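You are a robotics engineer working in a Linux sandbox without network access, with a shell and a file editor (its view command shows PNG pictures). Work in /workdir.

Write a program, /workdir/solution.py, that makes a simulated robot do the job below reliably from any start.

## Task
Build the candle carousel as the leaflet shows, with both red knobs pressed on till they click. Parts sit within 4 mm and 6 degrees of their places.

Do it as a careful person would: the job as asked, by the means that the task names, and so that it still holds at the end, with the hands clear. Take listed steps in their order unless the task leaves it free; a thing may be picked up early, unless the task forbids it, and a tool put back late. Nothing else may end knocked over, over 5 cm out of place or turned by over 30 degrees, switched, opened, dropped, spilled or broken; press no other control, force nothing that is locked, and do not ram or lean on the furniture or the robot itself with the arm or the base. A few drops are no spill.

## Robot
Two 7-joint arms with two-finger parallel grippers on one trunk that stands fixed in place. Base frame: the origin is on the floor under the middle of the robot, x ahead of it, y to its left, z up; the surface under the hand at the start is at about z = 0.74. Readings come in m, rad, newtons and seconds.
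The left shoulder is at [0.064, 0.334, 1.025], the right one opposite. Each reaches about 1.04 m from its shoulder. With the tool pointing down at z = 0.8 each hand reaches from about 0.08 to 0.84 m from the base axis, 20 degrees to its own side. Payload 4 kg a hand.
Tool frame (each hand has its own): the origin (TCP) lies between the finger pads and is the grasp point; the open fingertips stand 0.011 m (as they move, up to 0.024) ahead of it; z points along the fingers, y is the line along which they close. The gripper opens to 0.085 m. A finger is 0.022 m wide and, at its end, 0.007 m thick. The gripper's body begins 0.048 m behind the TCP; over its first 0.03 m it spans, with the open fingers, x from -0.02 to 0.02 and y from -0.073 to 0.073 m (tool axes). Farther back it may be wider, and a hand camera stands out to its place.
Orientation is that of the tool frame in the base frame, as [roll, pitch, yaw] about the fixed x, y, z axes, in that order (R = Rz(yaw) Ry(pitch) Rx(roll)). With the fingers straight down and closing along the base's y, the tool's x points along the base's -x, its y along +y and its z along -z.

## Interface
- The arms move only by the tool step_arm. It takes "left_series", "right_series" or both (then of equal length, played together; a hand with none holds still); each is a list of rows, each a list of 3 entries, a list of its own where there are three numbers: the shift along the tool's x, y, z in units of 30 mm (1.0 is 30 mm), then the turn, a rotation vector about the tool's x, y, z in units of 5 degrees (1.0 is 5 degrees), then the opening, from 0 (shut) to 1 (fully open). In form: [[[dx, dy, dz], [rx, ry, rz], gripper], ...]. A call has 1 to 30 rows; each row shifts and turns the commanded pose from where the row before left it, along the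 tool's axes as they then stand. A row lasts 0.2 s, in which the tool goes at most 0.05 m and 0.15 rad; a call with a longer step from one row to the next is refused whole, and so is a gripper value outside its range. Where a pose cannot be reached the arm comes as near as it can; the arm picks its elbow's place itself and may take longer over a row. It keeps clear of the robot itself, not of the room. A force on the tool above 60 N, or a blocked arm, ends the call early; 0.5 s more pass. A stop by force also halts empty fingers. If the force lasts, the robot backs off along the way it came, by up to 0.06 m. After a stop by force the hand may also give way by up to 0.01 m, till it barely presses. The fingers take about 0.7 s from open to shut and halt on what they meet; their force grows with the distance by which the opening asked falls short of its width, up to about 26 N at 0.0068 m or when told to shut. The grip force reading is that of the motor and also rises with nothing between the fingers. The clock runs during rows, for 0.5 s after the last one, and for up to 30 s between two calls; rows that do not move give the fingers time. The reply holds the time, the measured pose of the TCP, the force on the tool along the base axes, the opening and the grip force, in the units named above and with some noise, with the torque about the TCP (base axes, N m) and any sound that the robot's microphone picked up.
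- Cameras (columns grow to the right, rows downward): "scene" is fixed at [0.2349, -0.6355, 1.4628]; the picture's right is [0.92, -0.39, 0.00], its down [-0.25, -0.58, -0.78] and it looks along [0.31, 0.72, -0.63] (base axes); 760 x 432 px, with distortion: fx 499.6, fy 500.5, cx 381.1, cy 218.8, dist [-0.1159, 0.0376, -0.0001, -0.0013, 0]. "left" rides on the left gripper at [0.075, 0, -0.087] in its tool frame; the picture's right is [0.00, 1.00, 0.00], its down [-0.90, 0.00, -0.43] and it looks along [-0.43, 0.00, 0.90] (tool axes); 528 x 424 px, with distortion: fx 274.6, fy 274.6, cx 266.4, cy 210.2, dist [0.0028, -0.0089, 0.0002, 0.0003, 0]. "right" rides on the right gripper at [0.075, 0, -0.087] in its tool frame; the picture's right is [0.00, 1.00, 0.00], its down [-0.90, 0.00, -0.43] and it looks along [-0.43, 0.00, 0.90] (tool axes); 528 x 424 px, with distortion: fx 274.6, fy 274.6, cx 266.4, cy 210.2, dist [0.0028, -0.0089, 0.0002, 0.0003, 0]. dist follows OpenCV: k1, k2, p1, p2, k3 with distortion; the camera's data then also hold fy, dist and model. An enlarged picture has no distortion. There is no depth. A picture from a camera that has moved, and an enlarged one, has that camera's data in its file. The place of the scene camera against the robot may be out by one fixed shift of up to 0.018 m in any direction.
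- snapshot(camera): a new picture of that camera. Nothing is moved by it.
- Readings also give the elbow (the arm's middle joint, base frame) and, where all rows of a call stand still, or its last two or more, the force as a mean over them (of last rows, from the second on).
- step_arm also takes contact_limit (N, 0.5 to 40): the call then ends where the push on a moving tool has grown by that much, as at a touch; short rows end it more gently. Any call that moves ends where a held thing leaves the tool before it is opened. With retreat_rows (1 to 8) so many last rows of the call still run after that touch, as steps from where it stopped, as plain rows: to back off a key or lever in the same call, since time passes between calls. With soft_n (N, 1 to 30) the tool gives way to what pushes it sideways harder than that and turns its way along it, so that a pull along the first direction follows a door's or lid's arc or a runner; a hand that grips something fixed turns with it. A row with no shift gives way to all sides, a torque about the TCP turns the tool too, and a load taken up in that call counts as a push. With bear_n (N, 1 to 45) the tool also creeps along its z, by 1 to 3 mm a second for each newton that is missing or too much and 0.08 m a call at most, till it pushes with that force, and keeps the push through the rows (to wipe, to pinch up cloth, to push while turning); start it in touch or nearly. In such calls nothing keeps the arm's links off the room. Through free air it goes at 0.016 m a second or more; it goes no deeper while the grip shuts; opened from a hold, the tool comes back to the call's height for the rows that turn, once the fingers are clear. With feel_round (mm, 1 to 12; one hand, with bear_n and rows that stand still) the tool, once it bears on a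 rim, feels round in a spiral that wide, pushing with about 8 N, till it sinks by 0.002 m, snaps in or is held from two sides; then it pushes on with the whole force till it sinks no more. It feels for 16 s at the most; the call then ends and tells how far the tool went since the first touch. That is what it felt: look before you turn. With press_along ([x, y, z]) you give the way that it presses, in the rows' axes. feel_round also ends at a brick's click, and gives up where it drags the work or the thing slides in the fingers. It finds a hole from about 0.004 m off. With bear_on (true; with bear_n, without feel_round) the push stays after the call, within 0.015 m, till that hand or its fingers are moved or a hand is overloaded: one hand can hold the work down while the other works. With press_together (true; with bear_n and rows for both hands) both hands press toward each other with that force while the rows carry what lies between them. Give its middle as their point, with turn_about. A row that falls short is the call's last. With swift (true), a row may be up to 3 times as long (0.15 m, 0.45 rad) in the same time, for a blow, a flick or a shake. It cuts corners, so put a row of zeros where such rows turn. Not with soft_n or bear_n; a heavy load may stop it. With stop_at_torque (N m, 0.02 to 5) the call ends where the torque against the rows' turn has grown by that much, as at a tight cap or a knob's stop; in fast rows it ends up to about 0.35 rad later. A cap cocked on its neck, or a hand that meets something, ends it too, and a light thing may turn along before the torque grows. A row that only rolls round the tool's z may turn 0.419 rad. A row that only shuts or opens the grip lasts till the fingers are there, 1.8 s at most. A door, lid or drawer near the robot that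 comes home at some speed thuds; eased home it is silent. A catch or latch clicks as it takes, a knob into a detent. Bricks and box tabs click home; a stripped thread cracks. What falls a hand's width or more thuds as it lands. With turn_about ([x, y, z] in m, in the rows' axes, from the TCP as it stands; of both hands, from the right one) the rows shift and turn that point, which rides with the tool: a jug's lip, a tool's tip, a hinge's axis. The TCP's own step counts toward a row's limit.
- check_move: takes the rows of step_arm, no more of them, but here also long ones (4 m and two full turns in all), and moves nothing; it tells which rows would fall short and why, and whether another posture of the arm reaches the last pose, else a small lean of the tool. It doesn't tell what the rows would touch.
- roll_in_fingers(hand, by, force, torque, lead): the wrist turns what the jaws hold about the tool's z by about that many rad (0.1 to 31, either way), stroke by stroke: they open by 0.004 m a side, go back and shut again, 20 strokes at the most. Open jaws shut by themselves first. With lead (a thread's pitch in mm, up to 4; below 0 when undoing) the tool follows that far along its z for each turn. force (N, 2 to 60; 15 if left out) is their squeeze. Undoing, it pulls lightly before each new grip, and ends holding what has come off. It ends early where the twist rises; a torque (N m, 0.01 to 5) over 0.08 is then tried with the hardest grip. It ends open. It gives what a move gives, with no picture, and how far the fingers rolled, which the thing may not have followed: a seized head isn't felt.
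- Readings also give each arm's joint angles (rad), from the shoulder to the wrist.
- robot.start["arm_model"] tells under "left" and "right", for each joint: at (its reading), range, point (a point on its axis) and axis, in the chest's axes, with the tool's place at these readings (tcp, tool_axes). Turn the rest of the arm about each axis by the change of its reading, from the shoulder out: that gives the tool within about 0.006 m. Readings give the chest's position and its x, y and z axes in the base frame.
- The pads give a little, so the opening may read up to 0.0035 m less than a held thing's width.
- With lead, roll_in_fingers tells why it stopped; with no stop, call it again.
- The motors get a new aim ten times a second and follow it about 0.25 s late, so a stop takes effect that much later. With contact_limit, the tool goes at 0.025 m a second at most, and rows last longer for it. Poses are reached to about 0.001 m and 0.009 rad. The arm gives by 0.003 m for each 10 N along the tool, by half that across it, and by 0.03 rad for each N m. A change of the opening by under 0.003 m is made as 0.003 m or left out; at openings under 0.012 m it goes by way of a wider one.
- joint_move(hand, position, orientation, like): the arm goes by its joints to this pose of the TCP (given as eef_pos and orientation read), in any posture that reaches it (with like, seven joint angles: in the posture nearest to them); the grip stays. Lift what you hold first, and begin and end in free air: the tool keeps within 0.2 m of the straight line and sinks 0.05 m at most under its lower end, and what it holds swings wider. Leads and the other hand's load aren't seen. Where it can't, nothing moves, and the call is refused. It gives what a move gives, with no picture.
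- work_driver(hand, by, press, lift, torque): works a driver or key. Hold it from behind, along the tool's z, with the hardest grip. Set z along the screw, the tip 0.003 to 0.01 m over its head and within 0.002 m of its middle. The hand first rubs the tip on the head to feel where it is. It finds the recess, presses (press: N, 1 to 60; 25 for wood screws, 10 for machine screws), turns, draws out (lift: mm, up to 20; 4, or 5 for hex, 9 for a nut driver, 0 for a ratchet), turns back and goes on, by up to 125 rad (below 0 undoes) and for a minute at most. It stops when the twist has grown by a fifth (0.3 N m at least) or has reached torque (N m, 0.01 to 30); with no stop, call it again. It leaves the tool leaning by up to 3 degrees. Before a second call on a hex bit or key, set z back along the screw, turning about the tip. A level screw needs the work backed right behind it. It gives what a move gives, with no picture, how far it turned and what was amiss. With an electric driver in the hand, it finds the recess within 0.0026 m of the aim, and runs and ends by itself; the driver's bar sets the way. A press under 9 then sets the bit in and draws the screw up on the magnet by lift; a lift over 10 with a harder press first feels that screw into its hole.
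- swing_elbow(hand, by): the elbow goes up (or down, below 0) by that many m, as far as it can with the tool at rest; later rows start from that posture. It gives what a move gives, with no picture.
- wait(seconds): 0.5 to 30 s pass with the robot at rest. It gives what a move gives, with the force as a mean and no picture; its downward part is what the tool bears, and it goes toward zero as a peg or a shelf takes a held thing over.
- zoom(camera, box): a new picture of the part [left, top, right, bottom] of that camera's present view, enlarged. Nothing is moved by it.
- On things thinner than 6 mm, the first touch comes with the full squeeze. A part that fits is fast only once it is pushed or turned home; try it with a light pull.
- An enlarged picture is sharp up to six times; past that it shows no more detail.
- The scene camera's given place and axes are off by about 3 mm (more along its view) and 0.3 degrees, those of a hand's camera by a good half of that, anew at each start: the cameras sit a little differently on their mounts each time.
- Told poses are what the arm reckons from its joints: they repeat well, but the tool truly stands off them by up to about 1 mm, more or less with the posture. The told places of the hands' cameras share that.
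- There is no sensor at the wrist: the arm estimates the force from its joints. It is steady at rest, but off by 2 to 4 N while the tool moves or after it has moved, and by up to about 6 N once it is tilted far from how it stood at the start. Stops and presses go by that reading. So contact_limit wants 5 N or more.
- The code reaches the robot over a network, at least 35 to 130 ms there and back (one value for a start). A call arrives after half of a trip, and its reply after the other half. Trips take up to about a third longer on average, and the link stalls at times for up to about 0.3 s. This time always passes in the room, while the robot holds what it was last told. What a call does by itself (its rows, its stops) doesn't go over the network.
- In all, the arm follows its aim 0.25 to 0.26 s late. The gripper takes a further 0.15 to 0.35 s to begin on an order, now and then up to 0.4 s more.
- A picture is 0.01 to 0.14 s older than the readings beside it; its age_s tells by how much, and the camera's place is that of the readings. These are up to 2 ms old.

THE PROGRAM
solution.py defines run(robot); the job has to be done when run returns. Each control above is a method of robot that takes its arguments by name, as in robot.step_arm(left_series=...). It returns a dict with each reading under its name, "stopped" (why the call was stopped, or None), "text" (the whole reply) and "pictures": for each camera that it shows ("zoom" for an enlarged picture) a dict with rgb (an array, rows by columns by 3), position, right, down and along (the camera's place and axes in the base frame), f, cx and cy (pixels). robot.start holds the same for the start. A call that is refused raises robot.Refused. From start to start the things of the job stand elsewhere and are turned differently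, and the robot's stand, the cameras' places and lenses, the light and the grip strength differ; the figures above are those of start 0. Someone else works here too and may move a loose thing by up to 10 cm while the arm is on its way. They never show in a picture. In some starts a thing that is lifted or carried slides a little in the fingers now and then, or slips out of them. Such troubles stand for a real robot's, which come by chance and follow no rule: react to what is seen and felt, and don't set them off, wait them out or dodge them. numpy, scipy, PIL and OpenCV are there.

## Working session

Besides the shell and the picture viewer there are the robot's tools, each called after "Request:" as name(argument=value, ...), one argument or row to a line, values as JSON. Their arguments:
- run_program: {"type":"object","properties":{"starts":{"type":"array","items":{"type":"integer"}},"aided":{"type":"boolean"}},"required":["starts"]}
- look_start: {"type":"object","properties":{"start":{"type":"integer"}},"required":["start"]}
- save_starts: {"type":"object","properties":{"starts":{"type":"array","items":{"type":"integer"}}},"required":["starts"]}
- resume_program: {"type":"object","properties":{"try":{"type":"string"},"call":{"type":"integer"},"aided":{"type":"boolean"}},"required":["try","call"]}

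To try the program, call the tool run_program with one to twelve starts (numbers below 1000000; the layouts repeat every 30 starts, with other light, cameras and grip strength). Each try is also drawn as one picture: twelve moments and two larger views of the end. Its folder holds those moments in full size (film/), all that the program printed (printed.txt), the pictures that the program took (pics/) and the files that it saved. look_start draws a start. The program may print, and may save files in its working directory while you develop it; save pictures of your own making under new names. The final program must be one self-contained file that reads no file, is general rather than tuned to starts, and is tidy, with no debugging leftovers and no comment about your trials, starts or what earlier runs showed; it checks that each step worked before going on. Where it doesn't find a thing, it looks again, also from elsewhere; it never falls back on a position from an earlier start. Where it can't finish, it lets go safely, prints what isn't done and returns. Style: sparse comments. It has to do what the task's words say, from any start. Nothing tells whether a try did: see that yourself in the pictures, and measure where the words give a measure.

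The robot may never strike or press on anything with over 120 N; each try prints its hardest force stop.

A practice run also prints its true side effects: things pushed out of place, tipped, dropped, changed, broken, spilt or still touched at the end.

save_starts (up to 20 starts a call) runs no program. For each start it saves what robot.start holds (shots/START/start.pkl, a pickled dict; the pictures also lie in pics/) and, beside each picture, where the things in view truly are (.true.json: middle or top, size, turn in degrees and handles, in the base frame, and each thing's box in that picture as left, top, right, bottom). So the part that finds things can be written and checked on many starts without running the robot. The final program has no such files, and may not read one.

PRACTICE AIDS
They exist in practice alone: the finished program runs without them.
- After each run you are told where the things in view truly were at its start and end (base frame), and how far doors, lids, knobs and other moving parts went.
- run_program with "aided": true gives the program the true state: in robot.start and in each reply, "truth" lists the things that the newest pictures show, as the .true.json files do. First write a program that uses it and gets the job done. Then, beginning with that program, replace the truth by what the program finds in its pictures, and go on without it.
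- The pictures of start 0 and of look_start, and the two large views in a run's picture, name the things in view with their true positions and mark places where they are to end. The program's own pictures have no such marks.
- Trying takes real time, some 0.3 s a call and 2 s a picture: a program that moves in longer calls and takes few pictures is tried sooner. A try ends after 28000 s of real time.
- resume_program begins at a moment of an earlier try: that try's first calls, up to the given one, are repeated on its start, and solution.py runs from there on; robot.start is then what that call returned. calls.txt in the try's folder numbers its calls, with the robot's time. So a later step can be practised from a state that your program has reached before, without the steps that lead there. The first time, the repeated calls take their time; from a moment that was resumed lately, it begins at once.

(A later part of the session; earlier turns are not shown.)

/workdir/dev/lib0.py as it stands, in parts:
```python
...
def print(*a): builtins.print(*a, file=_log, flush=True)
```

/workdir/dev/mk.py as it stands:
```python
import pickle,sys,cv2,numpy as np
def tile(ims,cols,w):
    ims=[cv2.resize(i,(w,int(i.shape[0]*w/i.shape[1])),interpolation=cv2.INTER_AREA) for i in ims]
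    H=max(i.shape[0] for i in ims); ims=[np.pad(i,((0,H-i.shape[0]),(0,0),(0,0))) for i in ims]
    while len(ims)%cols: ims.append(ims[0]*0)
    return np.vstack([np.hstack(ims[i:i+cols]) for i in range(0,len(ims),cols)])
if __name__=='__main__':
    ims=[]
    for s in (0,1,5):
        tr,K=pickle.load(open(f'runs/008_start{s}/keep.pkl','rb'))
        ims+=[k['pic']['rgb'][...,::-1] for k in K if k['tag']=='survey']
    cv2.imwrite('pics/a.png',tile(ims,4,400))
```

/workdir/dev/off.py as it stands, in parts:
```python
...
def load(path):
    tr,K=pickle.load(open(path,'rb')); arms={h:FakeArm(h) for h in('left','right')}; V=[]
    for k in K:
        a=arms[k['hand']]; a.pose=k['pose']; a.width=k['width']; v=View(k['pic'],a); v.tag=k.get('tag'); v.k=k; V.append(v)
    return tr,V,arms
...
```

```bash
cd /workdir; cat src/c_models.py src/d_vision.py
```

```text
# ---------------------------------------------------------------- shapes of the parts

RED, GREEN, WOOD, WHITE, DARK, ANY, ORANGE, BARE = range(8)


class Shape:
    """A part as turned pieces and prisms, in mm about the middle of its underside."""

    def __init__(self, name, middle):
        self.name, self.middle = name, middle * MM
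        self.bands = np.zeros((0, 6))
        self.solids = []
        self.edges = np.zeros((0, 14))
        self.skin = np.zeros((0, 7))

    @property
    def colours(self):
        return [colour for colour in range(ANY) if colour in self.skin[:, 6]]

    def add_edges(self, P, tangent, before, after, convex, sharp, keep=None):
        rows = np.column_stack(np.broadcast_arrays(*P.T, *np.transpose(tangent), *np.transpose(before),
                                                   *np.transpose(after), convex, sharp))
        self.edges = np.vstack([self.edges, rows if keep is None else rows[keep(P / MM)]])

    def add_skin(self, P, normal, colour):
        self.skin = np.vstack([self.skin, np.column_stack(np.broadcast_arrays(*P.T, *np.transpose(normal), colour))])

    @staticmethod
    def spokes(radius, spacing):
        n = max(8, int(2 * math.pi * radius / spacing))
        a = np.arange(n) * 2 * math.pi / n
        return np.column_stack([np.cos(a), np.sin(a), 0 * a])

    def turn(self, profile, at=(0, 0), keep=None, spacing=4 * MM):
        """profile: (radius, height, colour of the band that follows) from below, round the outside, to the top."""
        centre = np.array([*at, 0]) * MM
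        rz = np.array([p[:2] for p in profile]) * MM
        step = np.diff(rz, axis=0)
        normals = unit(step[:, ::-1] * [1, -1])
        colours = []
        for i, (a, b, n) in enumerate(zip(rz, rz[1:], normals)):
            colours.append(profile[i][2] if len(profile[i]) > 2 else colours[-1])
            self.bands = np.vstack([self.bands, [*centre[:2], *a, *b]])
            count = math.ceil(norm(b - a) / spacing)
            for r, z in a + np.outer((np.arange(count) + 0.5) / count, b - a):
                out = self.spokes(r, spacing)
                self.add_skin(centre + r * out + z * UP, n[0] * out + n[1] * UP, colours[-1])
            if i and a[0] > 0:
                m, out = normals[i - 1], self.spokes(a[0], min(2 * MM + a[0] / 50, a[0] / 6))
                sharp = m @ n < math.cos(40 * DEG) or colours[-1] != colours[-2]
                self.add_edges(centre + a[0] * out + a[1] * UP, np.cross(UP, out), m[0] * out + m[1] * UP,
                               n[0] * out + n[1] * UP, m[0] * n[1] - m[1] * n[0] > 0, sharp, keep)
        return self

    def hole(self, x, y, z, radius, facing=1):
        out = self.spokes(radius, radius / 7)
        P = (np.array([x, y, z]) + radius * out) * MM
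        self.add_edges(P, np.cross(UP, out), facing * UP, facing * UP, False, True)
        return self

    def plate(self, corners, thickness, colour, place=np.eye(4), keep=None):
        """A convex plate; its corners run anticlockwise in the x-y plane of place."""
        corners = apply(place, np.column_stack([corners, np.zeros(len(corners))]) * MM)
        up, thickness = place[:3, 2], thickness * MM
        runs = np.roll(corners, -1, axis=0) - corners
        sides = unit(np.cross(runs, up))
        limits = (sides * corners).sum(1)
        self.solids.append((np.vstack([sides, up, -up]), np.append(limits, [up @ corners[0] + thickness, -up @ corners[0]])))
        grid = apply(place, np.mgrid[-120:121:5, -120:121:5, 0:1].reshape(3, -1).T * MM)
        for face, lift in ((-up, 0), (up, thickness)):
            self.add_skin(grid[(grid @ sides.T < limits - MM).all(1)] + lift * up, face, colour)
            for corner, run, side in zip(corners, runs, sides):
                count = math.ceil(norm(run) / (2 * MM))
                P = corner + lift * up + np.outer((np.arange(count) + 0.5) / count, run)
                self.add_edges(P, unit(run), face, side, True, True, keep)
                self.add_skin(P[::2], side, ANY)
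        return self

    def outline(self, eye):
        """Points and directions of the edges that face an eye, and the points lifted off the surface."""
        P, tangent, before, after = (self.edges[:, i:i + 3] for i in (0, 3, 6, 9))
        a, b = ((eye - P) * before).sum(1) > 0, ((eye - P) * after).sum(1) > 0
        shown = np.where(a & b, self.edges[:, 13], (a != b) * self.edges[:, 12]) > 0
        found = [(P[shown], tangent[shown], unit(before + after + 0.01 * unit(eye - P))[shown])]
        for x, y, r0, z0, r1, z1 in self.bands:
            length, rho = math.hypot(r1 - r0, z1 - z0), math.hypot(eye[0] - x, eye[1] - y)
            nr, nz = (z1 - z0) / length, (r0 - r1) / length
            offset = nr * r0 + nz * (z0 - eye[2])
            if nr > 0 and abs(offset) < nr * rho:
                count = math.ceil(length / (1.5 * MM))
                t = (np.arange(count)[:, None] + 0.5) / count
                for side in (-1, 1):
                    out = level(heading(eye - [x, y, 0]) + side * math.acos(offset / (nr * rho)))
                    start, run = np.array([x, y, z0]) + r0 * out, (r1 - r0) * out + (z1 - z0) * UP
                    found.append((start + t * run, np.tile(run / length, (count, 1)), np.tile(nr * out + nz * UP, (count, 1))))
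        P, tangent, normal = map(np.vstack, zip(*found))
        return P, tangent, P + 0.3 * MM * normal

    def hides(self, P, eye):
        """Which points the shape hides from an eye."""
        x, y, r0, z0, r1, z1 = self.bands.T[:, :, None]
        rise = np.where(abs(z1 - z0) < 1e-6, 1e-5, z1 - z0)
        d, slope = eye - P, (r1 - r0) / rise
        px, py, r = P[:, 0] - x, P[:, 1] - y, r0 + slope * (P[:, 2] - z0)
        a = d[:, 0] ** 2 + d[:, 1] ** 2 - (slope * d[:, 2]) ** 2
        b = px * d[:, 0] + py * d[:, 1] - r * slope * d[:, 2]
        with np.errstate(invalid="ignore", divide="ignore"):
            root = np.sqrt(b * b - a * (px * px + py * py - r * r))
            t = (np.array([root, -root]) - b) / a
            along = (P[:, 2] + t * d[:, 2] - z0) / rise
            hidden = ((t > 0) & (t < 1) & (along >= 0) & (along <= 1)).any((0, 1))
            for normals, limits in self.solids:
                speed = d @ normals.T
                t = (limits - P @ normals.T) / speed
                hidden |= np.where(speed < 0, t, 0).max(1, initial=0) < np.where(speed > 0, t, 1).min(1, initial=1)
        return hidden


class Thing:
    def __init__(self, shape, pose):
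        self.shape, self.pose = shape, pose

    def moved(self, D):
        return Thing(self.shape, D @ self.pose)

    def at(self, height):
        return apply(self.pose, height * UP)

    @property
    def points(self):
        return apply(self.pose, self.shape.skin[:, :3])

    def hides(self, P, eye):
        T = inverse(self.pose)
        return self.shape.hides(apply(T, P), apply(T, eye))


def rectangle(length, width):
    return np.array([[-1, -1], [1, -1], [1, 1], [-1, 1]]) * [length / 2, width / 2]


def arc(radius, middle, first, last, count):
    return [(math.sqrt(radius ** 2 - (z - middle) ** 2), z) for z in np.linspace(first, last, count)]


BASE_TOP, POST_X, RING_X, RING_Y = 0.020, 0.075, 0.052, -0.062
DISC_TOP, POCKET_Y, POCKET_DEPTH = 0.028, 0.030, 0.0065
SHOULDER, PILLAR_TOP, SPINDLE_TOP, SOCKET = 0.133, 0.153, 0.184, 0.013

BASE = Shape("base", 20).turn([(0, 0, WOOD), (104, 0), (106, 2), (106, 20), (0, 20)], spacing=6 * MM)
BASE.hole(0, 0, 20, 3.15).hole(0, 0, 20, 8)
TURNTABLE = Shape("turntable", 28).turn([(0, 0, ANY), (2, 0), (3, 2), (3, 13), (11, 13), (11, 18, WOOD), (48, 18), (48, 28),
                                     (3, 28), (3, 180), (0.8, 184), (0, 184)])
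BRIDGE = Shape("bridge", 8).plate(rectangle(150, 22), 10, WOOD, keep=lambda P: abs(abs(P[:, 0]) - 40) < 28)
BRIDGE.turn([(0, 0, WOOD), (16, 0), (16, 10), (0, 10)], keep=lambda P: abs(P[:, 1]) > 11).hole(0, 0, 10, 3.5)
for _side in (-1, 1):
    BASE.turn([(22.7, 20, ANY), (22.7, 26), (21.1, 26), (19.4, 23.5), (19.4, 20)], at=(52 * _side, -62)).hole(75 * _side, 0, 20, 5.15)
    TURNTABLE.hole(0, 30 * _side, 28, 10.5)
    BRIDGE.turn([(0, 0, WOOD), (13, 0), (13, 10), (0, 10)], at=(75 * _side, 0),
                keep=lambda P: (abs(P[:, 1]) > 11) | (abs(P[:, 0]) > 75)).hole(75 * _side, 0, 10, 4.3)
_FOOT = [(0, 0, ANY), (9, 0), (10, 1)]
TREE = Shape("tree", 22).turn(_FOOT + [(10, 9, GREEN), (14.5, 9), (8, 27), (12, 27), (5.5, 43), (8.5, 43), (0.5, 62), (0, 62)],
                          spacing=3 * MM)
SNOWMAN = Shape("snowman", 19).turn(
    _FOOT + [(10, 9), (9, 9, WHITE)] + arc(13.5, 19, 11.5, 27.5, 7) + [(7.8, 30, RED), (9, 30), (9, 33), (7.6, 33, WHITE)]
    + arc(9.7, 39, 35, 43.5, 5) + [(7, 45.5, DARK), (10.5, 45.5), (10.5, 47), (7, 47), (7, 58), (0, 58)], spacing=3 * MM)
TEALIGHT = Shape("tealight", 16).turn([(0, 0, ANY), (19, 0), (19, 16, WHITE), (0, 16)])
PILLAR = Shape("pillar", 75).turn([(0, 0, WOOD), (3.5, 0), (5, 2), (5, 13), (9.5, 13), (9.5, 25), (6.5, 29), (9, 35), (6.6, 41),
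                               (8, 58), (8, 90), (6.6, 105), (9, 111), (6.5, 117), (9.5, 121), (9.5, 133), (4, 133),
                               (4, 150), (2.4, 153), (0, 153)])
KNOB = Shape("knob", 11).turn([(0, 0, RED), (8.5, 0), (10.3, 2.5), (11, 6), (11, 13), (10.2, 16), (8.2, 19), (4.8, 21.3), (0, 22.3)],
                          spacing=2.5 * MM).hole(0, 0, 0, 5.3, facing=-1)
FAN = Shape("fan", 42).turn([(0, 0, ANY), (14.9, 0), (14.9, 30, WOOD), (8.9, 32, RED), (8.9, 46), (6, 50), (0, 50)], spacing=3 * MM)
for _blade in range(8):
    FAN.plate([(12, -4.1), (76, -19.6), (83, -13.8), (85, 0), (83, 13.8), (76, 19.6), (12, 4.1)], 2, WOOD,
              frame(24.5 * MM * UP, rot_z(_blade * math.pi / 4) @ rot([25.5 * DEG, 0, 0])) @ frame(-2 * MM * UP),
              keep=lambda P: np.hypot(P[:, 0], P[:, 1]) > 17)
BLOCK = Shape("block", 22).plate(rectangle(230, 60), 22, WOOD)


# ---------------------------------------------------------------- measuring in pictures

class View:
    def __init__(self, picture, arm):
        self.arm, self.tool = arm, arm.pose
        self.rgb = picture["rgb"]
        self.f, self.centre = picture["f"], np.array([picture["cx"], picture["cy"]])
        axes = Rotation.from_matrix(np.column_stack([picture[k] for k in ("right", "down", "along")])).as_matrix()
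        self.told = frame(picture["position"], axes)
        self.hand = hand_boxes(arm.width)[:7] + np.array([[-1.5], [1.5]]) * MM
        self.tones = (self.rgb.astype(np.float32) / 255) ** 2.2
        self.blurred = {}

    @property
    def camera(self):
        return shifted(self.told @ self.arm.camera_error, self.arm.offset)

    def project(self, P):
        """Pixels of points, and the size of a pixel there."""
        Q = apply(inverse(self.camera), P)
        size = np.maximum(Q[..., 2], 0.01) / self.f
        return Q[..., :2] / size[..., None] + self.centre, size

    def rays(self, uv):
        d = (np.asarray(uv, float) - self.centre) / self.f
        return np.concatenate([d, np.ones_like(d[..., :1])], -1) @ self.camera[:3, :3].T

    def at_height(self, uv, z):
        eye, d = self.camera[:3, 3], self.rays(uv)
        return eye + d * ((z - eye[2]) / d[..., 2])[..., None]

    def sees(self, P, things=()):
        """Which points are in the picture and hidden neither by the hand nor by the things."""
        uv, eye = self.project(P)[0], self.camera[:3, 3]
        seen = ((uv > 2) & (uv < np.array(self.rgb.shape[1::-1]) - 3)).all(1)
        tool = inverse(self.tool)
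        seen[seen] = ~boxes_hide(self.hand, apply(tool, P[seen]), apply(tool, eye))
        for thing in things:
            if seen.any():
                seen[seen] = ~thing.hides(P[seen], eye)
        return seen

    def edges_of(self, things, others):
        """Visible edge points of things and their normals in the picture."""
        found = []
        for thing in things:
            P, tangent, lifted = thing.shape.outline(apply(inverse(thing.pose), self.camera[:3, 3]))
            found.append([apply(thing.pose, Q) for Q in (P, P + 1e-4 * tangent, lifted)])
        P, ahead, lifted = map(np.vstack, zip(*found))
        seen = self.sees(lifted, [*things, *others])
        run = self.project(ahead[seen])[0] - self.project(P[seen])[0]
        return P[seen], unit(run[:, ::-1] * [1, -1])

    def sample(self, picture, P):
        uv = np.rint(self.project(P)[0]).astype(int)
        return picture[np.clip(uv[..., 1], 0, len(picture) - 1), np.clip(uv[..., 0], 0, picture.shape[1] - 1)]

    @cached_property
    def logs(self):
        """Logarithms of red to green, of green, and of blue to green."""
        logs = np.log(cv2.GaussianBlur(self.rgb.astype(np.float32), (0, 0), 0.7) + 8)
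        return logs - logs[..., 1:2] * np.float32([1, 0, 1])

    @cached_property
    def colours(self):
        """How much each pixel is of each colour, judged against the table's."""
        r, light, b = np.moveaxis(self.logs - self.arm.table_colour, -1, 0)
        neutral = expit((r - b - 0.06) / 0.025) * expit((0.38 - r + b) / 0.04)
        maps = {RED: expit((r + b - 0.4) / 0.08),
                GREEN: expit((-r - 0.12) / 0.04) * expit((-b - 0.15) / 0.05),
                WOOD: expit((r - b - 0.27) / 0.04) * expit((-b - 0.1) / 0.03) * expit((r - 0.03) / 0.04) * expit((0.5 - r - b) / 0.08),
                WHITE: neutral * expit((light - 0.08) / 0.1),
                DARK: neutral * expit((-light - 0.25) / 0.1),
                ANY: 0 * r,
                ORANGE: expit((r - b - 0.75) / 0.08) * expit((0.45 - r - b) / 0.08),
                BARE: expit((0.12 - abs(r) - abs(b)) / 0.02)}
        return np.dstack([maps[colour] for colour in range(8)])

    @cached_property
    def clear(self):
        """Which pixels lie inside the picture and off the hand."""
        mask = np.zeros(self.rgb.shape[:2], np.uint8)
        mask[1:-1, 1:-1] = 1
        for corners in box_corners(self.hand).reshape(-1, 8, 3):
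            self.blot(mask, apply(self.tool, corners), 0)
        return mask

    def blot(self, mask, P, value):
        cv2.fillConvexPoly(mask, cv2.convexHull(np.rint(self.project(P)[0]).clip(-9999, 9999).astype(np.int32)), value)

    def contrast(self, uv, normal, offsets, blur):
        """Strength of an edge, 0 to 1, and its raw slope, at offsets across each point."""
        blur = round(blur, 1)
        if blur not in self.blurred:
            self.blurred[blur] = cv2.GaussianBlur(self.tones, (0, 0), blur)
        step = max(1.0, blur)
        tangent = normal[:, ::-1] * [1, -1]
        at = uv[:, None] + offsets[:, None] * normal[:, None]

        def tone(shift):
            grid = (at + shift[:, None]).astype(np.float32)
            return cv2.remap(self.blurred[blur], grid, None, cv2.INTER_LINEAR, borderMode=cv2.BORDER_REPLICATE)
        a, b = (sum(tone(step * (side * normal + k * tangent)) for k in (-1.5, 0, 1.5)) / 3 for side in (-1, 1))
        contrast = (((a + 0.004) ** 0.22 - (b + 0.004) ** 0.22) ** 2).sum(-1)
        return contrast / (contrast + 0.05 ** 2), np.linalg.norm(a - b, axis=-1)

    def match(self, P, normal, spread):
        """For each edge point the offset (m) to the likeliest edge within about spread, and its strength."""
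        uv, size = self.project(P)
        window = max(spread / np.median(size), 1.0)
        blur = float(np.clip(window / 4, 0.7, 2.0))
        step = max(0.5, window / 8)
        offsets = np.arange(-math.ceil(2.5 * window / step), math.ceil(2.5 * window / step) + 1) * step
        strength, slope = self.contrast(uv, normal, offsets, blur)
        left, mid, right = slope[:, :-2], slope[:, 1:-1], slope[:, 2:]
        merit = strength[:, 1:-1] * ((mid >= left) & (mid > right))
        best = (merit * np.exp(-0.5 * (offsets[1:-1] / window) ** 2)).argmax(1)
        left, mid, right, merit = (a[np.arange(len(P)), best] for a in (left, mid, right, merit))
        fraction = np.clip(0.5 * (left - right) / np.minimum(left - 2 * mid + right, -1e-6), -0.5, 0.5)
        return (offsets[best + 1] + fraction * step) * size, merit


def motion(F, twist):
    """The motion that shifts and turns the frame F along and about its own axes."""
    return F @ frame(twist[:3], rot(twist[3:])) @ inverse(F)


def fit(things, views, give, F=None, others=(), spread=2 * MM):
    """Fits a rigid group to the edges in the views. give: how far (mm, degrees) it may be off along and about F's axes.

    Returns the motion that brings it there and the share of its outline that the pictures bear out."""
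    F = things[0].pose if F is None else F
    give = np.array(give) * [MM, MM, MM, DEG, DEG, DEG]
    twist, support = np.zeros(6), 0.0
    for spread in np.geomspace(spread, 0.2 * MM, 8):
        A, b = np.diag(give ** -2.0), -twist / give ** 2
        borne, total = 0.0, 0
        group = [thing.moved(motion(F, twist)) for thing in things]
        for view in views:
            P, normal = view.edges_of(group, others)
            if len(P) < 8:
                continue
            offset, merit = view.match(P, normal, spread)
            size = view.project(P)[1]
            pixel, camera = float(np.median(size)), view.camera
            N = normal @ camera[:3, :2].T
            N = N - camera[:3, 2] * ((N * (P - camera[:3, 3])).sum(1) / (size * view.f))[:, None]
            J = np.hstack([N @ F[:3, :3], np.cross(P - F[:3, 3] - F[:3, :3] @ twist[:3], N) @ F[:3, :3]])
            weight = merit / (1 + (offset / max(spread, pixel)) ** 2)
            weight *= min(1, 40 / len(P)) / (max(0.15 * MM, 0.5 * pixel) ** 2 + (spread / 3) ** 2)
            A, b = A + J.T @ (J * weight[:, None]), b + J.T @ (weight * offset)
            borne += ((merit > 0.25) & (abs(offset) < max(0.45 * MM, 1.2 * pixel))).sum()
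            total += len(P)
        twist, support = twist + np.linalg.solve(A, b), borne / max(total, 1)
    return motion(F, twist), support


def calibrate(arm, views, base, others=()):
    """Finds from views of the base how the camera sits on its mount and how far the arm misjudges its place."""
    marks = np.array([level(a) * 0.09 + BASE_TOP * UP for a in np.arange(4) * math.pi / 2])
    seen = []
    for view in views:
        found = base
        for spread in (4 * MM, MM):
            D, support = fit([found], [view], (6, 6, 4, 1, 1, 3), others=others, spread=spread)
            found = found.moved(D)
        if support > 0.65:
            seen.append((view.told, apply(inverse(view.camera) @ found.pose, marks)))
    if len(seen) < 4:
        raise Trouble("the base is not seen well enough to check the camera")

    flat = frame([*base.pose[:2, 3], TABLE], rot_z(heading(base.pose[:3, 0])))

    def unpack(x):
        return frame(x[:3] * MM, rot(x[3:6] * MM)), flat @ frame(x[6:9] * MM, rot(x[9:] * MM))

    def residual(x):
        error, T = unpack(x)
        misses = [(apply(told @ error, P) - apply(T, marks)).ravel() / (0.6 * MM) for told, P in seen]
        return np.concatenate(misses + [x[:3] / 1.5, x[3:6] / 3, x[8:11] / [1.0, 2, 2]])
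    result = least_squares(residual, np.zeros(12), loss="soft_l1")
    if np.sqrt(np.mean(result.fun ** 2)) > 1.5:
        raise Trouble("the views of the base do not agree")
    arm.camera_error, T = unpack(result.x)
    arm.adjust(flat[:3, 3] - T[:3, 3])
    return frame(flat[:3, 3], rot_z(heading(T[:3, 0])))
```

```bash
cd /workdir; cat src/e_find.py; cat dev/t6.py dev/log.py dev/off.py dev/o10.py
```

```text
# ---------------------------------------------------------------- finding the parts

def resting(shape, lean, azimuth, spin=0.0):
    """A pose of the shape over the origin in which it touches the table."""
    R = rot_z(azimuth) @ rot_y(lean) @ rot_z(spin)
    return frame((TABLE - (shape.edges[:, :3] @ R[2]).min()) * UP, R)


def rests(shape, fallen):
    """The poses in which a shape may be found: as it is laid out, or as it may lie after a fall."""
    def ring(lean, count, span=360):
        return [resting(shape, lean * DEG, a * DEG) for a in np.arange(count) * span / count]
    if shape in (BRIDGE, BLOCK):
        return ring(0, 30, 180)
    if shape is FAN:
        return ring(0, 8, 45)
    if shape is TURNTABLE:
        return ring(0, 1) + ring(21, 36) + (ring(74, 48) if fallen else [])
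    lying = {TREE: [103], SNOWMAN: [90], KNOB: [90], TEALIGHT: [90], PILLAR: [90]}.get(shape, []) if fallen else []
    return ring(0, 1) + [T for lean in lying for T in ring(lean, 36 if shape is PILLAR else 16)]


def likeness(shape, T, shifts, views, known):
    """For each shift of a pose, how well the colours on and around the shape agree with the views."""
    pick = np.random.default_rng(0).permutation(len(shape.skin))[:260]
    P, N, colour = apply(T, shape.skin[pick, :3]), shape.skin[pick, 3:6] @ T[:3, :3].T, shape.skin[pick, 6].astype(int)
    main = np.bincount(colour[colour != ANY]).argmax()
    sums = np.zeros((2, 2, len(shifts)))
    for view, free in zip(views, known):
        facing = (N * unit(view.camera[:3, 3] - P - shifts[:, None])).sum(-1)
        for side, Q, weight in ((0, P, (colour != ANY) * np.maximum(facing - 0.2, 0)),
                                (1, P + 5 * MM * N, 1.0 * (abs(facing) < 0.45))):
            use = weight.any(0)
            uv = np.rint(view.project(Q[use] + shifts[:, None])[0]).astype(int)
            u, v = uv[..., 0].clip(0, free.shape[1] - 1), uv[..., 1].clip(0, free.shape[0] - 1)
            value = 1 - view.colours[v, u, main] if side else view.colours[v, u, colour[use]]
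            weight = weight[:, use] * view.clear[v, u]
            sums[side] += [(weight * np.where(free[v, u], value, 0.5 * value + 0.35 * side)).sum(1), weight.sum(1)]
    on, around = (sums[:, 0] + [[0], [1]]) / (sums[:, 1] + 2)
    return on * (0.6 + 0.4 * around)


def unclaimed(view, things):
    """Which pixels show none of the things."""
    mask = np.ones(view.rgb.shape[:2], np.uint8)
    for thing in things:
        uv, size = view.project(thing.points)
        for (u, v), radius in zip(np.rint(uv).clip(-9999, 9999).astype(int).tolist(), np.ceil(3.5 * MM / size).tolist()):
            cv2.circle(mask, (u, v), int(radius), 0, -1)
    return mask > 0


def outline_score(things, views, others, spread):
    scores = [np.zeros(1)]
    for view in views:
        P, normal = view.edges_of(things, others)
        if len(P):
            offset, merit = view.match(P, normal, spread)
            scores.append(merit * np.exp(-0.5 * (offset / spread) ** 2))
    return np.concatenate(scores).mean()


def with_spin(thing, views, others, period, step):
    """The thing turned about its axis till its holes and rings lie on those in the views."""
    tries = [Thing(thing.shape, thing.pose @ frame(R=rot_z(a))) for a in np.arange(0, period, step)]
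    return max(tries, key=lambda t: outline_score([t], views, others, 2 * MM))


def settle(thing, views, others, spread):
    """Fits a loose thing, leaving it the freedom that its way of resting allows."""
    shape, upright = thing.shape, thing.pose[2, 2] > 0.999
    give = (8, 8, 1, 0.3, 0.3, 6) if upright else (8, 8, 3, 4, 4, 15)
    support = 0.0
    for spread in (spread, spread / 3):
        D, support = fit([thing], views, give, frame(thing.at(shape.middle)), others, spread)
        thing = thing.moved(D)
    return thing, support


def search(shape, views, others, area, fallen=False, hints=()):
    """The likeliest place of a shape among the other things, and how sure that is (0 to 1)."""
    known = [unclaimed(view, others) for view in views]
    step = 6 * MM if shape in (BASE, BLOCK) else 4 * MM
    grid = np.mgrid[area[0]:area[1]:step, area[2]:area[3]:step, 0:1].reshape(3, -1).T
    candidates, seeds = [], {}
    for T in rests(shape, fallen):
        core = apply(T, shape.middle * UP)
        height = round(core[2], 3)
        if height not in seeds:
            P = grid + height * UP
            votes = sum(view.sample(view.clear, P) * np.array([view.sample(free * view.colours[..., shape.colours].max(-1), P), 0 * P[:, 0] + 1])
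                        for view, free in zip(views, known))
            seeds[height] = grid[votes[0] > 0.3 * votes[1] + 0.1]
        shifts = seeds[height] - core * [1, 1, 0]
        if len(shifts):
            scores = likeness(shape, T, shifts, views, known)
            candidates += [(scores[i], shifted(T, shifts[i])) for i in np.argsort(-scores)[:20]]
    poses = []
    for _, T in sorted(candidates, key=lambda c: -c[0]):
        if len(poses) < 4 and all(norm(apply(T, shape.middle * UP) - apply(S, shape.middle * UP)) > 0.015 or angle(T[:3, 2], S[:3, 2]) > 0.2 for S in poses):
            poses.append(T)
    best = None, 0.0
    for T in list(hints) + poses:
        thing, support = settle(Thing(shape, T), views, others, 4 * MM)
        score = support * likeness(shape, thing.pose, np.zeros((1, 3)), views, known)[0]
        if DEBUG: print("      ", shape.name, thing.pose[:3, 3], round(support, 2), round(score, 2))
        if score > best[1]:
            best = thing, score
    return best
KEEP = []
class View:
    def __init__(s, pic, arm):
        s.d = dict(pic=pic, hand=arm.name, pose=arm.pose, width=arm.width)
        KEEP.append(s.d)
def run(robot):
    L, R = Arm(robot, "left"), Arm(robot, "right")
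    T = {}
    for t in robot.start["truth"]: T.setdefault(t["name"], []).append(np.array(t["centre"]))
    def go(a, V, rest=2):
        path = a.sweep(a.commanded, V)
        sl = min(a.slack(p)[0] for p in path)
        if sl < 0.05:
            log("skip", a.name, V[:3, 3], sl); return False
        st = a.glide(path, rest=rest)
        log(a.name, V[:3, 3], st, round(sl, 2), a.joints, a.joints - a.posture(V), np.array(gap(a.pose, V)))
        return True
    park = lambda a: frame([0.43, 0.46 * SIDE[a.name], 1.03], pointing(math.pi, 0))
    for a in (L, R):
        high = frame([max(a.pose[0, 3], 0.48), a.pose[1, 3], 1.04], a.pose[:3, :3])
        a.glide([high] + [a.rolled(high, -a.joints[6] * t) for t in (0.25, 0.5)])
        log(a.name, a.joints, a.joints - a.posture(a.pose))
        rep = robot.swing_elbow(hand=a.name, by=0.3); a.read(rep); a.commanded = a.pose
        log(a.name, rep["text"][-200:], a.joints, a.joints - a.posture(a.pose))
        go(a, park(a))
    base = T["carousel base"][0] + [0, 0, 0.007]
    ring = base + 0.11 * np.array([level(x) for x in np.arange(12) * 0.5236])
    for a in (L, R):
        S = SIDE[a.name]
        for y in (0.42, 0.14):
            go(a, frame([0.53, y * S, 1.07], pointing(math.pi, -10 * DEG)))
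            a.picture().d["tag"] = "survey"
            for b in ([0, 0, 330, 265], [198, 0, 528, 265]):
                View(robot.zoom(camera=a.name, box=b)["pictures"]["zoom"], a).d["tag"] = "tile"
        a.picture(ring).d["tag"] = "base"
        hd = heading(base - a.shoulder)
        for az, tilt, dist in ((-40, 25, 0.34), (-100, 5, 0.29), (180, -25, 0.33), (100, 5, 0.29), (40, 25, 0.34)):
            V = a.viewpoint(base, dist, hd + S * az * DEG, tilt * DEG)
            V[2, 3] = max(V[2, 3], 0.98)
            for k in range(12):
                if a.slack(V)[0] > 0.2: break
                V = shifted(V, -0.015 * level(hd))
            if go(a, V): a.picture(ring).d["tag"] = "base"
        if a is L and T.get("carousel fan"):
            c = T["carousel fan"][0]
            for az, tilt in ((40, 45), (-40, 45), (-60, 60)):
                V = a.viewpoint(c, 0.3, heading(c - a.shoulder) + az * DEG, tilt * DEG)
                V[2, 3] = max(V[2, 3], 0.88)
                if go(a, shifted(V, [0, 0, 1.0 - V[2, 3]])):
                    if go(a, V): a.picture(c + 0.09 * np.vstack([np.eye(3)[:2], -np.eye(3)[:2]])).d["tag"] = "carousel fan"
                    go(a, shifted(V, [0, 0, 1.0 - V[2, 3]]))
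        go(a, park(a))
    pickle.dump((robot.start["truth"], KEEP), open("keep.pkl", "wb"))
import builtins, pickle, time
_log = open("log.txt", "w")
def log(*a): builtins.print(*a, file=_log, flush=True)
np.set_printoptions(precision=4, suppress=True, linewidth=200)
import pickle,sys,glob,time
exec(''.join(open(f).read() for f in sorted(glob.glob('/workdir/src/[a-e]_*.py'))))
from mk import tile
np.set_printoptions(precision=2,suppress=True,linewidth=200)
class FakeArm:
    def __init__(s,n): s.name=n; s.camera_error=np.eye(4); s.offset=np.zeros(3)
    def adjust(s,o): s.offset=o
def load(path):
    tr,K=pickle.load(open(path,'rb')); arms={h:FakeArm(h) for h in('left','right')}; V=[]
    for k in K:
        a=arms[k['hand']]; a.pose=k['pose']; a.width=k['width']; v=View(k['pic'],a); v.tag=k.get('tag'); v.k=k; V.append(v)
    return tr,V,arms
def draw(v,things,others=(),sc=1):
    im=cv2.resize(v.rgb[...,::-1],None,fx=sc,fy=sc,interpolation=cv2.INTER_CUBIC).copy()
    for t in things:
        P,n=v.edges_of([t],[o for o in [*things,*others] if o is not t])
        if len(P)==0: continue
        off,m=v.match(P,n,0.2*MM); uv,size=v.project(P)
        for (x,y),o,mm,z in zip(uv,off,m,size):
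            ok=mm>0.25 and abs(o)<max(0.45*MM,1.2*z)
            cv2.circle(im,(int(((x+0.5)*sc-0.5)*16),int(((y+0.5)*sc-0.5)*16)),12,(0,255,0) if ok else (255,0,255),-1,cv2.LINE_AA,4)
    return im
NAMES={'carousel base':BASE,'carousel turntable':TURNTABLE,'turned fir tree':TREE,'turned snowman':SNOWMAN,'carousel pillar':PILLAR,'carousel bridge':BRIDGE,'carousel fan':FAN,'carousel tealight':TEALIGHT,'ball knob':KNOB,'spindle block':BLOCK}
def truth_pose(t): return frame([*t['centre'][:2],t['foot_top_z'][0]],rot_z(t['yaw']*DEG))

def truth_thing(t): return Thing(NAMES[t['name']],truth_pose(t))
def loadcal(d):
    tr,V,arms=load(d+'/keep.pkl'); b=truth_thing([t for t in tr if t['name']=='carousel base'][0]); out={}
    for h,a in arms.items():
        out[h]=calibrate(a,[v for v in V if v.tag=='base' and v.arm is a],b)
    return tr,V,arms,out
def refs(S,arms):
    G=np.mgrid[0.42:0.74:0.01,-0.33:0.55:0.01,0.74:0.75:1].reshape(3,-1).T
    for a in arms.values():
        a.table_colour=np.median(np.vstack([v.sample(v.logs,G[v.sees(G)]) for v in S if v.arm is a]),0)
PAL=np.array([[0,0,255],[0,255,0],[0,140,200],[255,255,255],[255,0,200],[0,0,0],[0,0,0],[90,40,0]])
def classes(v): return np.clip(v.colours@PAL,0,255).astype(np.uint8)
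import off
from off import *
off.DEBUG=len(sys.argv)>2
for d in sorted(glob.glob('/workdir/runs/009_start'+sys.argv[1])):
    tr,V,arms,B=loadcal(d)
    S=[v for v in V if v.tag=='survey']
    G=np.mgrid[0.42:0.74:0.01,-0.33:0.55:0.01,0.74:0.75:1].reshape(3,-1).T
    for a in arms.values():
        a.table_colour=np.median(np.vstack([v.sample(v.logs,G[v.sees(G)]) for v in S if v.arm is a]),0)
    things=[]; out=[]; t0=time.time()
    for shape in (BASE,FAN,BLOCK,TURNTABLE,PILLAR,PILLAR,BRIDGE,TEALIGHT,TEALIGHT,SNOWMAN,TREE,KNOB,KNOB):
        hints=[]
        if shape in (TURNTABLE,PILLAR):
            blk=things[2]
            hints=[frame(apply(blk.pose,[x*MM,0,0.009])) for x in ((-60,60) if shape is TURNTABLE else (-90,-30,30,90))]
        t1=time.time()
        t,score=search(shape,S,things,(0.37,0.77,-0.6,0.7),hints=hints)
        c=[x for x in tr if NAMES.get(x['name']) is shape]
        if t is None: out.append(f'{shape.name} NONE'); continue
        things.append(t)
        mid=t.at((shape.edges[:,2].max())/2)
        e=min([norm((mid-x['centre'])[:2]) for x in c],default=-MM)
        out.append(f'{shape.name[:4]} {score:.2f} {e*1000:.0f}'+('!!!' if e>0.005 else ''))
    print(d[-7:],' | '.join(out),round(time.time()-t0,1),flush=True)
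    cv2.imwrite('/workdir/pics/a.png',tile([draw(v,things,sc=2)[:620] for v in S],2,950))
```

View /workdir/start0/pics/000_scene.png

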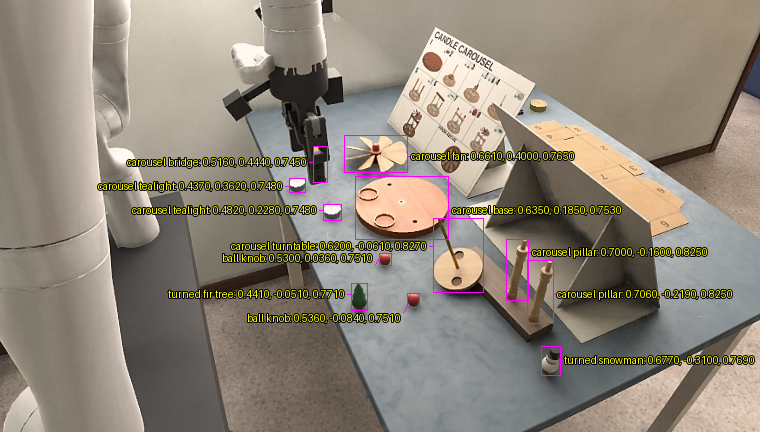

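```bash
cd /workdir; ls pics shots | head -80; ls runs/009_start2 runs/009_start2/pics | head -60; cat runs/009_start2/printed.txt | head -50; python3 -c "
import json
for t in json.load(open('start0/pics/000_scene.true.json')) if 0 else []: print(t)
"; ls start0/pics shots/0 shots/0/pics
```

```text
pics:
a.png
b.png
m0.png
m1.png
m2.png
m3.png

shots:
0
1
10
11
12
13
14
15
16
17
18
19
2
3
4
5
6
7
8
9
runs/009_start2:
calls.txt
film
film.png
keep.pkl
log.txt
pics
printed.txt
solution.py

runs/009_start2/pics:
000_left.json
000_left.png
000_right.json
000_right.png
000_scene.json
000_scene.png
010_zoom.json
010_zoom.png
011_zoom.json
011_zoom.png
012_zoom.json
012_zoom.png
015_zoom.json
015_zoom.png
016_zoom.json
016_zoom.png
017_zoom.json
017_zoom.png
018_zoom.json
018_zoom.png
021_zoom.json
021_zoom.png
023_zoom.json
023_zoom.png
026_zoom.json
026_zoom.png
028_zoom.json
028_zoom.png
031_zoom.json
031_zoom.png
035_zoom.json
035_zoom.png
042_zoom.json
042_zoom.png
047_zoom.json
047_zoom.png
052_zoom.json
052_zoom.png
053_zoom.json
053_zoom.png
054_zoom.json
054_zoom.png
057_zoom.json
057_zoom.png
058_zoom.json
058_zoom.png
059_zoom.json
059_zoom.png
060_zoom.json
shots/0:
pics
start.pkl

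shots/0/pics:
000_left.json
000_left.png
000_left.true.json
000_right.json
000_right.png
000_right.true.json
000_scene.json
000_scene.png
000_scene.true.json

start0/pics:
000_left.json
000_left.png
000_right.json
000_right.png
000_scene.json
000_scene.png
```

```bash
cd /workdir; cat shots/0/pics/000_scene.true.json | head -c 3500; echo; ls runs/003_start2/pics runs/002_start0/pics | head -80; cat runs/009_start2/calls.txt | head -30; cat dev/mk.py
```

```text
{"time_s": 0.0, "things": [{"name": "carousel base", "centre": [0.635, 0.185, 0.753], "size": [0.212, 0.212, 0.026], "yaw": -92.0, "tilt": 0, "foot_top_z": [0.74, 0.766], "box": [355, 176, 448, 239]}, {"name": "carousel turntable", "centre": [0.62, -0.061, 0.827], "size": [0.096, 0.096, 0.184], "yaw": 144.0, "tilt": 21, "foot_top_z": [0.716, 0.938], "box": [433, 218, 483, 292]}, {"name": "turned fir tree", "centre": [0.441, -0.051, 0.771], "size": [0.029, 0.029, 0.062], "yaw": -47.0, "tilt": 0, "foot_top_z": [0.74, 0.802], "box": [351, 283, 367, 310]}, {"name": "turned snowman", "centre": [0.677, -0.31, 0.769], "size": [0.027, 0.027, 0.058], "yaw": 102.0, "tilt": 0, "foot_top_z": [0.74, 0.798], "box": [541, 346, 560, 375]}, {"name": "carousel pillar", "centre": [0.7, -0.16, 0.825], "size": [0.019, 0.019, 0.153], "yaw": -84.0, "tilt": 0, "foot_top_z": [0.749, 0.901], "box": [506, 239, 528, 300]}, {"name": "carousel pillar", "centre": [0.706, -0.219, 0.825], "size": [0.019, 0.019, 0.153], "yaw": -84.0, "tilt": 0, "foot_top_z": [0.749, 0.901], "box": [527, 260, 553, 323]}, {"name": "carousel bridge", "centre": [0.516, 0.444, 0.745], "size": [0.175, 0.032, 0.01], "yaw": -101.0, "tilt": 0, "foot_top_z": [0.74, 0.75], "box": [313, 146, 327, 182]}, {"name": "carousel fan", "centre": [0.661, 0.4, 0.765], "size": [0.17,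 0.17, 0.05], "yaw": -90.0, "tilt": 0, "foot_top_z": [0.74, 0.79], "box": [344, 135, 407, 172]}, {"name": "carousel tealight", "centre": [0.482, 0.228, 0.748], "size": [0.038, 0.038, 0.016], "yaw": 108.0, "tilt": 0, "foot_top_z": [0.74, 0.756], "box": [323, 204, 341, 220]}, {"name": "carousel tealight", "centre": [0.437, 0.362, 0.748], "size": [0.038, 0.038, 0.016], "yaw": 79.0, "tilt": 0, "foot_top_z": [0.74, 0.756], "box": [289, 178, 305, 192]}, {"name": "ball knob", "centre": [0.536, -0.084, 0.751], "size": [0.022, 0.022, 0.022], "yaw": 133.0, "tilt": 0, "foot_top_z": [0.74, 0.762], "box": [407, 293, 419, 307]}, {"name": "ball knob", "centre": [0.53, 0.036, 0.751], "size": [0.022, 0.022, 0.022], "yaw": -23.0, "tilt": 0, "foot_top_z": [0.74, 0.762], "box": [379, 253, 391, 265]}]}
runs/002_start0/pics:
000_left.json
000_left.png
000_right.json
000_right.png
000_scene.json
000_scene.png
001_zoom.json
001_zoom.png
002_zoom.json
002_zoom.png
003_zoom.json
003_zoom.png
004_zoom.json
004_zoom.png
005_zoom.json
005_zoom.png
006_zoom.json
006_zoom.png

runs/003_start2/pics:
000_left.json
000_left.png
000_right.json
000_right.png
000_scene.json
000_scene.png
001_zoom.json
001_zoom.png
002_zoom.json
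002_zoom.png
003_zoom.json
003_zoom.png
004_zoom.json
004_zoom.png
005_zoom.json
005_zoom.png
006_zoom.json
006_zoom.png
007_zoom.json
007_zoom.png
008_zoom.json
008_zoom.png
009_zoom.json
009_zoom.png
1 3.4 s step_arm
2 4.6 s swing_elbow
3 9.0 s step_arm
4 12.2 s step_arm
5 13.1 s swing_elbow
6 17.5 s step_arm
7 19.4 s step_arm
8 19.5 s zoom
9 19.6 s zoom
10 19.7 s zoom
11 22.7 s step_arm
12 22.8 s zoom
13 22.8 s zoom
14 22.9 s zoom
15 23.0 s zoom
16 27.8 s step_arm
17 27.9 s zoom
18 31.1 s step_arm
19 31.2 s zoom
20 35.0 s step_arm
21 35.1 s zoom
22 38.9 s step_arm
23 38.9 s zoom
24 42.1 s step_arm
25 42.2 s zoom
26 45.4 s step_arm
27 47.6 s step_arm
28 47.6 s zoom
29 49.9 s step_arm
30 56.4 s step_arm
import pickle,sys,cv2,numpy as np
def tile(ims,cols,w):
    ims=[cv2.resize(i,(w,int(i.shape[0]*w/i.shape[1])),interpolation=cv2.INTER_AREA) for i in ims]
    H=max(i.shape[0] for i in ims); ims=[np.pad(i,((0,H-i.shape[0]),(0,0),(0,0))) for i in ims]
    while len(ims)%cols: ims.append(ims[0]*0)
    return np.vstack([np.hstack(ims[i:i+cols]) for i in range(0,len(ims),cols)])
if __name__=='__main__':
    ims=[]
    for s in (0,1,5):
        tr,K=pickle.load(open(f'runs/008_start{s}/keep.pkl','rb'))
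        ims+=[k['pic']['rgb'][...,::-1] for k in K if k['tag']=='survey']
    cv2.imwrite('pics/a.png',tile(ims,4,400))
```

```bash
cd /workdir; cat dev/t5.py dev/t4.py | head -150; cat dev/pfit.py
```

```text
KEEP = []
class View:
    def __init__(s, pic, arm):
        s.d = dict(pic=pic, hand=arm.name, pose=arm.pose, width=arm.width)
        KEEP.append(s.d)
def run(robot):
    L, R = Arm(robot, "left"), Arm(robot, "right")
    T = {}
    def note():
        pass
    for t in robot.start["truth"]: T.setdefault(t["name"], []).append(np.array(t["centre"]))
    for a in (L, R):
        S = SIDE[a.name]
        P = frame([0.42, 0.42 * S, 1.03], pointing(math.pi, -30 * DEG))
        mid = frame([0.42, 0.35 * S, 1.05], pointing(np.sign(a.joints[6]) * S * math.pi / 2, 0))
        log(a.name, a.joints, a.posture(a.pose), a.posture(mid), a.posture(P))
        log(a.glide([mid, P], turn=0.14), a.joints, gap(a.pose, P), gap(a.commanded, P))
    base = T["carousel base"][0] + [0, 0, 0.007]
    for a in (L, R):
        S = SIDE[a.name]
        for y in (0.42, 0.14):
            a.glide([frame([0.42, y * S, 1.03], pointing(math.pi, -30 * DEG))], rest=2)
            a.picture().d["tag"] = "survey"
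            for b in ([0, 0, 330, 265], [198, 0, 528, 265]):
                View(robot.zoom(camera=a.name, box=b)["pictures"]["zoom"], a).d["tag"] = "tile"
        hd = heading(base - a.shoulder)
        ring = base + 0.11 * np.array([level(x) for x in np.arange(12) * 0.5236])
        sg = -S
        for az, tilt in ((180, -25), (180 + sg * 50, -10), (sg * -90, 0), (sg * -30, 25), (sg * -90, 0), (180, -25), (sg * 90, 0), (sg * 30, 25), (sg * 90, 0), (180, -25)):
            V = a.viewpoint(base, 0.31, hd + az * DEG, tilt * DEG)
            V[2, 3] = max(V[2, 3], 0.98)
            for k in range(12):
                if a.slack(V)[0] > 0.25 or az % 180 == 30 or az % 180 == 150: break
                V = shifted(V, -0.015 * level(hd))
            st = a.glide([V], rest=2)
            log(a.name, az, tilt, V[:3, 3], st, a.joints, a.posture(V), gap(a.pose, V))
            a.picture(ring).d["tag"] = "base"
        for name, cs in T.items():
            for c in cs:
                if name in ("carousel base",) or "leaflet" in name or "block" in name or (c[1] - base[1]) * S < 0: continue
                half = {"carousel turntable": 0.1, "carousel pillar": 0.08, "carousel fan": 0.09, "carousel bridge": 0.095}.get(name, 0.035)
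                V = a.viewpoint(c, 0.3, math.pi + heading(c - a.shoulder), -35 * DEG)
                V[2, 3] = max(V[2, 3], 0.98)
                a.glide([V], rest=2)
                a.picture(c + half * np.vstack([np.eye(3), -np.eye(3)])).d["tag"] = name
        a.glide([frame([0.35, 0.40 * S, 1.05], pointing(math.pi, -10 * DEG))])
    pickle.dump((robot.start["truth"], KEEP), open("keep.pkl", "wb"))
def run(robot):
    g = Rig(robot)
    h = "right"
    R = down(0.2, 0.55); p = np.array([0.62, 0.1, 0.93])
    g.go("left", [0.4, 0.5, 1.05], down(-0.2))
    g.go(h, p, R)
    cp = np.zeros(3); cR = np.eye(3)
    p0, R0 = g.pose(h)
    def rep(tag):
        q, Q = g.pose(h)
        print(tag, "cmd", (cp * 1000).round(2), "err", ((q - p0 - cp) * 1000).round(1), np.degrees(Rot.from_matrix(Q @ R0.T).as_rotvec()).round(2), g.last[h + "_force"], g.last["clock"], g.last["stopped"])
    def mv(d, n=1, still=0, **kw):
        nonlocal cp
        d = np.array(d) / 1000; cp = cp + d
        g.play(h, [[(R0.T @ d / n / 0.03).tolist(), [0, 0, 0], 1.0]] * n + [[[0, 0, 0], [0, 0, 0], 1.0]] * still, **kw); rep("mv %s n%d s%d %s" % (d * 1000, n, still, kw))
    for i in range(3):
        g.last = robot.wait(seconds=0.5); rep("wait")
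    for d in ([0.3, 0, 0], [0.3, 0, 0], [0.3, 0, 0], [-0.3, 0, 0], [-0.6, 0, 0], [0, 0.3, 0], [0, 0.3, 0], [0, -0.6, 0], [0, 0, 0], [0, 0, 0]):
        mv(d)
    for k in range(2):
        mv([0, 0, 20], 2); g.last = robot.wait(seconds=1); rep("wait")
        for i in range(4): mv([0, 0, -5], 5)
        g.last = robot.wait(seconds=1); rep("wait")
    mv([0, 0, 20], 2, 5)
    for i in range(4): mv([0, 0, -5], 5, contact_limit=6)
    mv([0, 0, 20], 2, 5)
    for i in range(4): mv([0, 0, -5], 1, contact_limit=6)
    for d in ([30, 0, 0], [0, 30, 0], [-30, 0, 0], [0, -30, 0]):
        mv(d, 2); mv([0, 0, 0], 3); mv([0, 0, 0], 5)
    r = robot.check_move(right_series=[[[0, 0, 10], [0, 0, 0], 1.0], [[0, 0, -10], [0, 0, 30], 1.0]]); print({k: v for k, v in r.items()})
    r = robot.check_move(right_series=[[[0, 0, -2], [0, 0, 0], 1.0]]); print({k: v for k, v in r.items()})
from off import *
from scipy.spatial import cKDTree
def pfit(build,theta,inst,spreads=(1.0,0.6,0.4,0.3,0.25),fixed=(),prior=1.0):
    """inst: list of [pose, views, give, others]"""
    names=[k for k in theta if k not in fixed]; th=dict(theta)
    for sp in spreads:
        S=build(th); Sd=[build({**th,k:th[k]+0.1}) for k in names]
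        H=np.eye(len(names))/prior**2; g=np.array([theta[k]-th[k] for k in names])/prior**2; sups=[]
        for I in inst:
            pose,views,give,others=I[:4]; F=I[4] if len(I)>4 else None
            t=Thing(S,pose); D,sup=fit([t],views,give,F=F,others=others,spread=sp*1.5*MM); t=t.moved(D); I[0]=t.pose; sups.append(sup)
            if sup<0.4: continue
            F=t.pose if F is None else F
            n=len(names); A=np.zeros((n+6,n+6)); b=np.zeros(n+6); A[n:,n:]=np.diag((np.array(give)*[MM,MM,MM,DEG,DEG,DEG])**-2.0)
            for v in views:
                P,nm=v.edges_of([t],others)
                if len(P)<8: continue
                off,m=v.match(P,nm,sp*MM); uv,size=v.project(P); cam=v.camera
                N=nm@cam[:3,:2].T; N=N-cam[:3,2]*((N*(P-cam[:3,3])).sum(1)/(size*v.f))[:,None]
                Jp=np.hstack([N@F[:3,:3],np.cross(P-F[:3,3],N)@F[:3,:3]]); Jt=[]
                for s2 in Sd:
                    P2,n2=v.edges_of([Thing(s2,t.pose)],others); d,j=cKDTree(P2).query(P)
                    mid=unit(nm+n2[j]*np.sign((nm*n2[j]).sum(1))[:,None])
                    dd=((v.project(P2[j])[0]-uv)*mid).sum(1)*size/0.1
                    Jt.append(np.where((d<2*MM)&(abs(dd)<2*MM),dd,0))
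                J=np.hstack([np.array(Jt).T,Jp]); w=m/(1+(off/(sp*MM))**2)**2*min(1,40/len(P))/(0.2*MM)**2
                A+=J.T@(J*w[:,None]); b+=J.T@(w*off)
            K=np.linalg.inv(A[n:,n:]); H+=A[:n,:n]-A[:n,n:]@K@A[n:,:n]; g+=b[:n]-A[:n,n:]@K@b[n:]
        d=np.linalg.solve(H,g)
        for k,x in zip(names,d): th[k]+=x
        print(sp,'sup %.3f'%np.mean(sups),{k:round(float(th[k]),2) for k in names},flush=True)
    print('sd',np.sqrt(np.diag(np.linalg.inv(H))))
    return th
```

```bash
cd /workdir; python3 - <<'E'
import cv2,sys
sys.path.insert(0,'dev')
from mk import tile
ims=[cv2.imread(f'runs/003_start2/pics/00{i}_zoom.png') for i in range(1,10)]
print([i.shape for i in ims])
cv2.imwrite('pics/a.png',tile(ims,3,600))
E
```

```text
[(434, 760, 3), (434, 760, 3), (434, 760, 3), (434, 760, 3), (434, 760, 3), (434, 760, 3), (434, 760, 3), (434, 760, 3), (434, 760, 3)]
```

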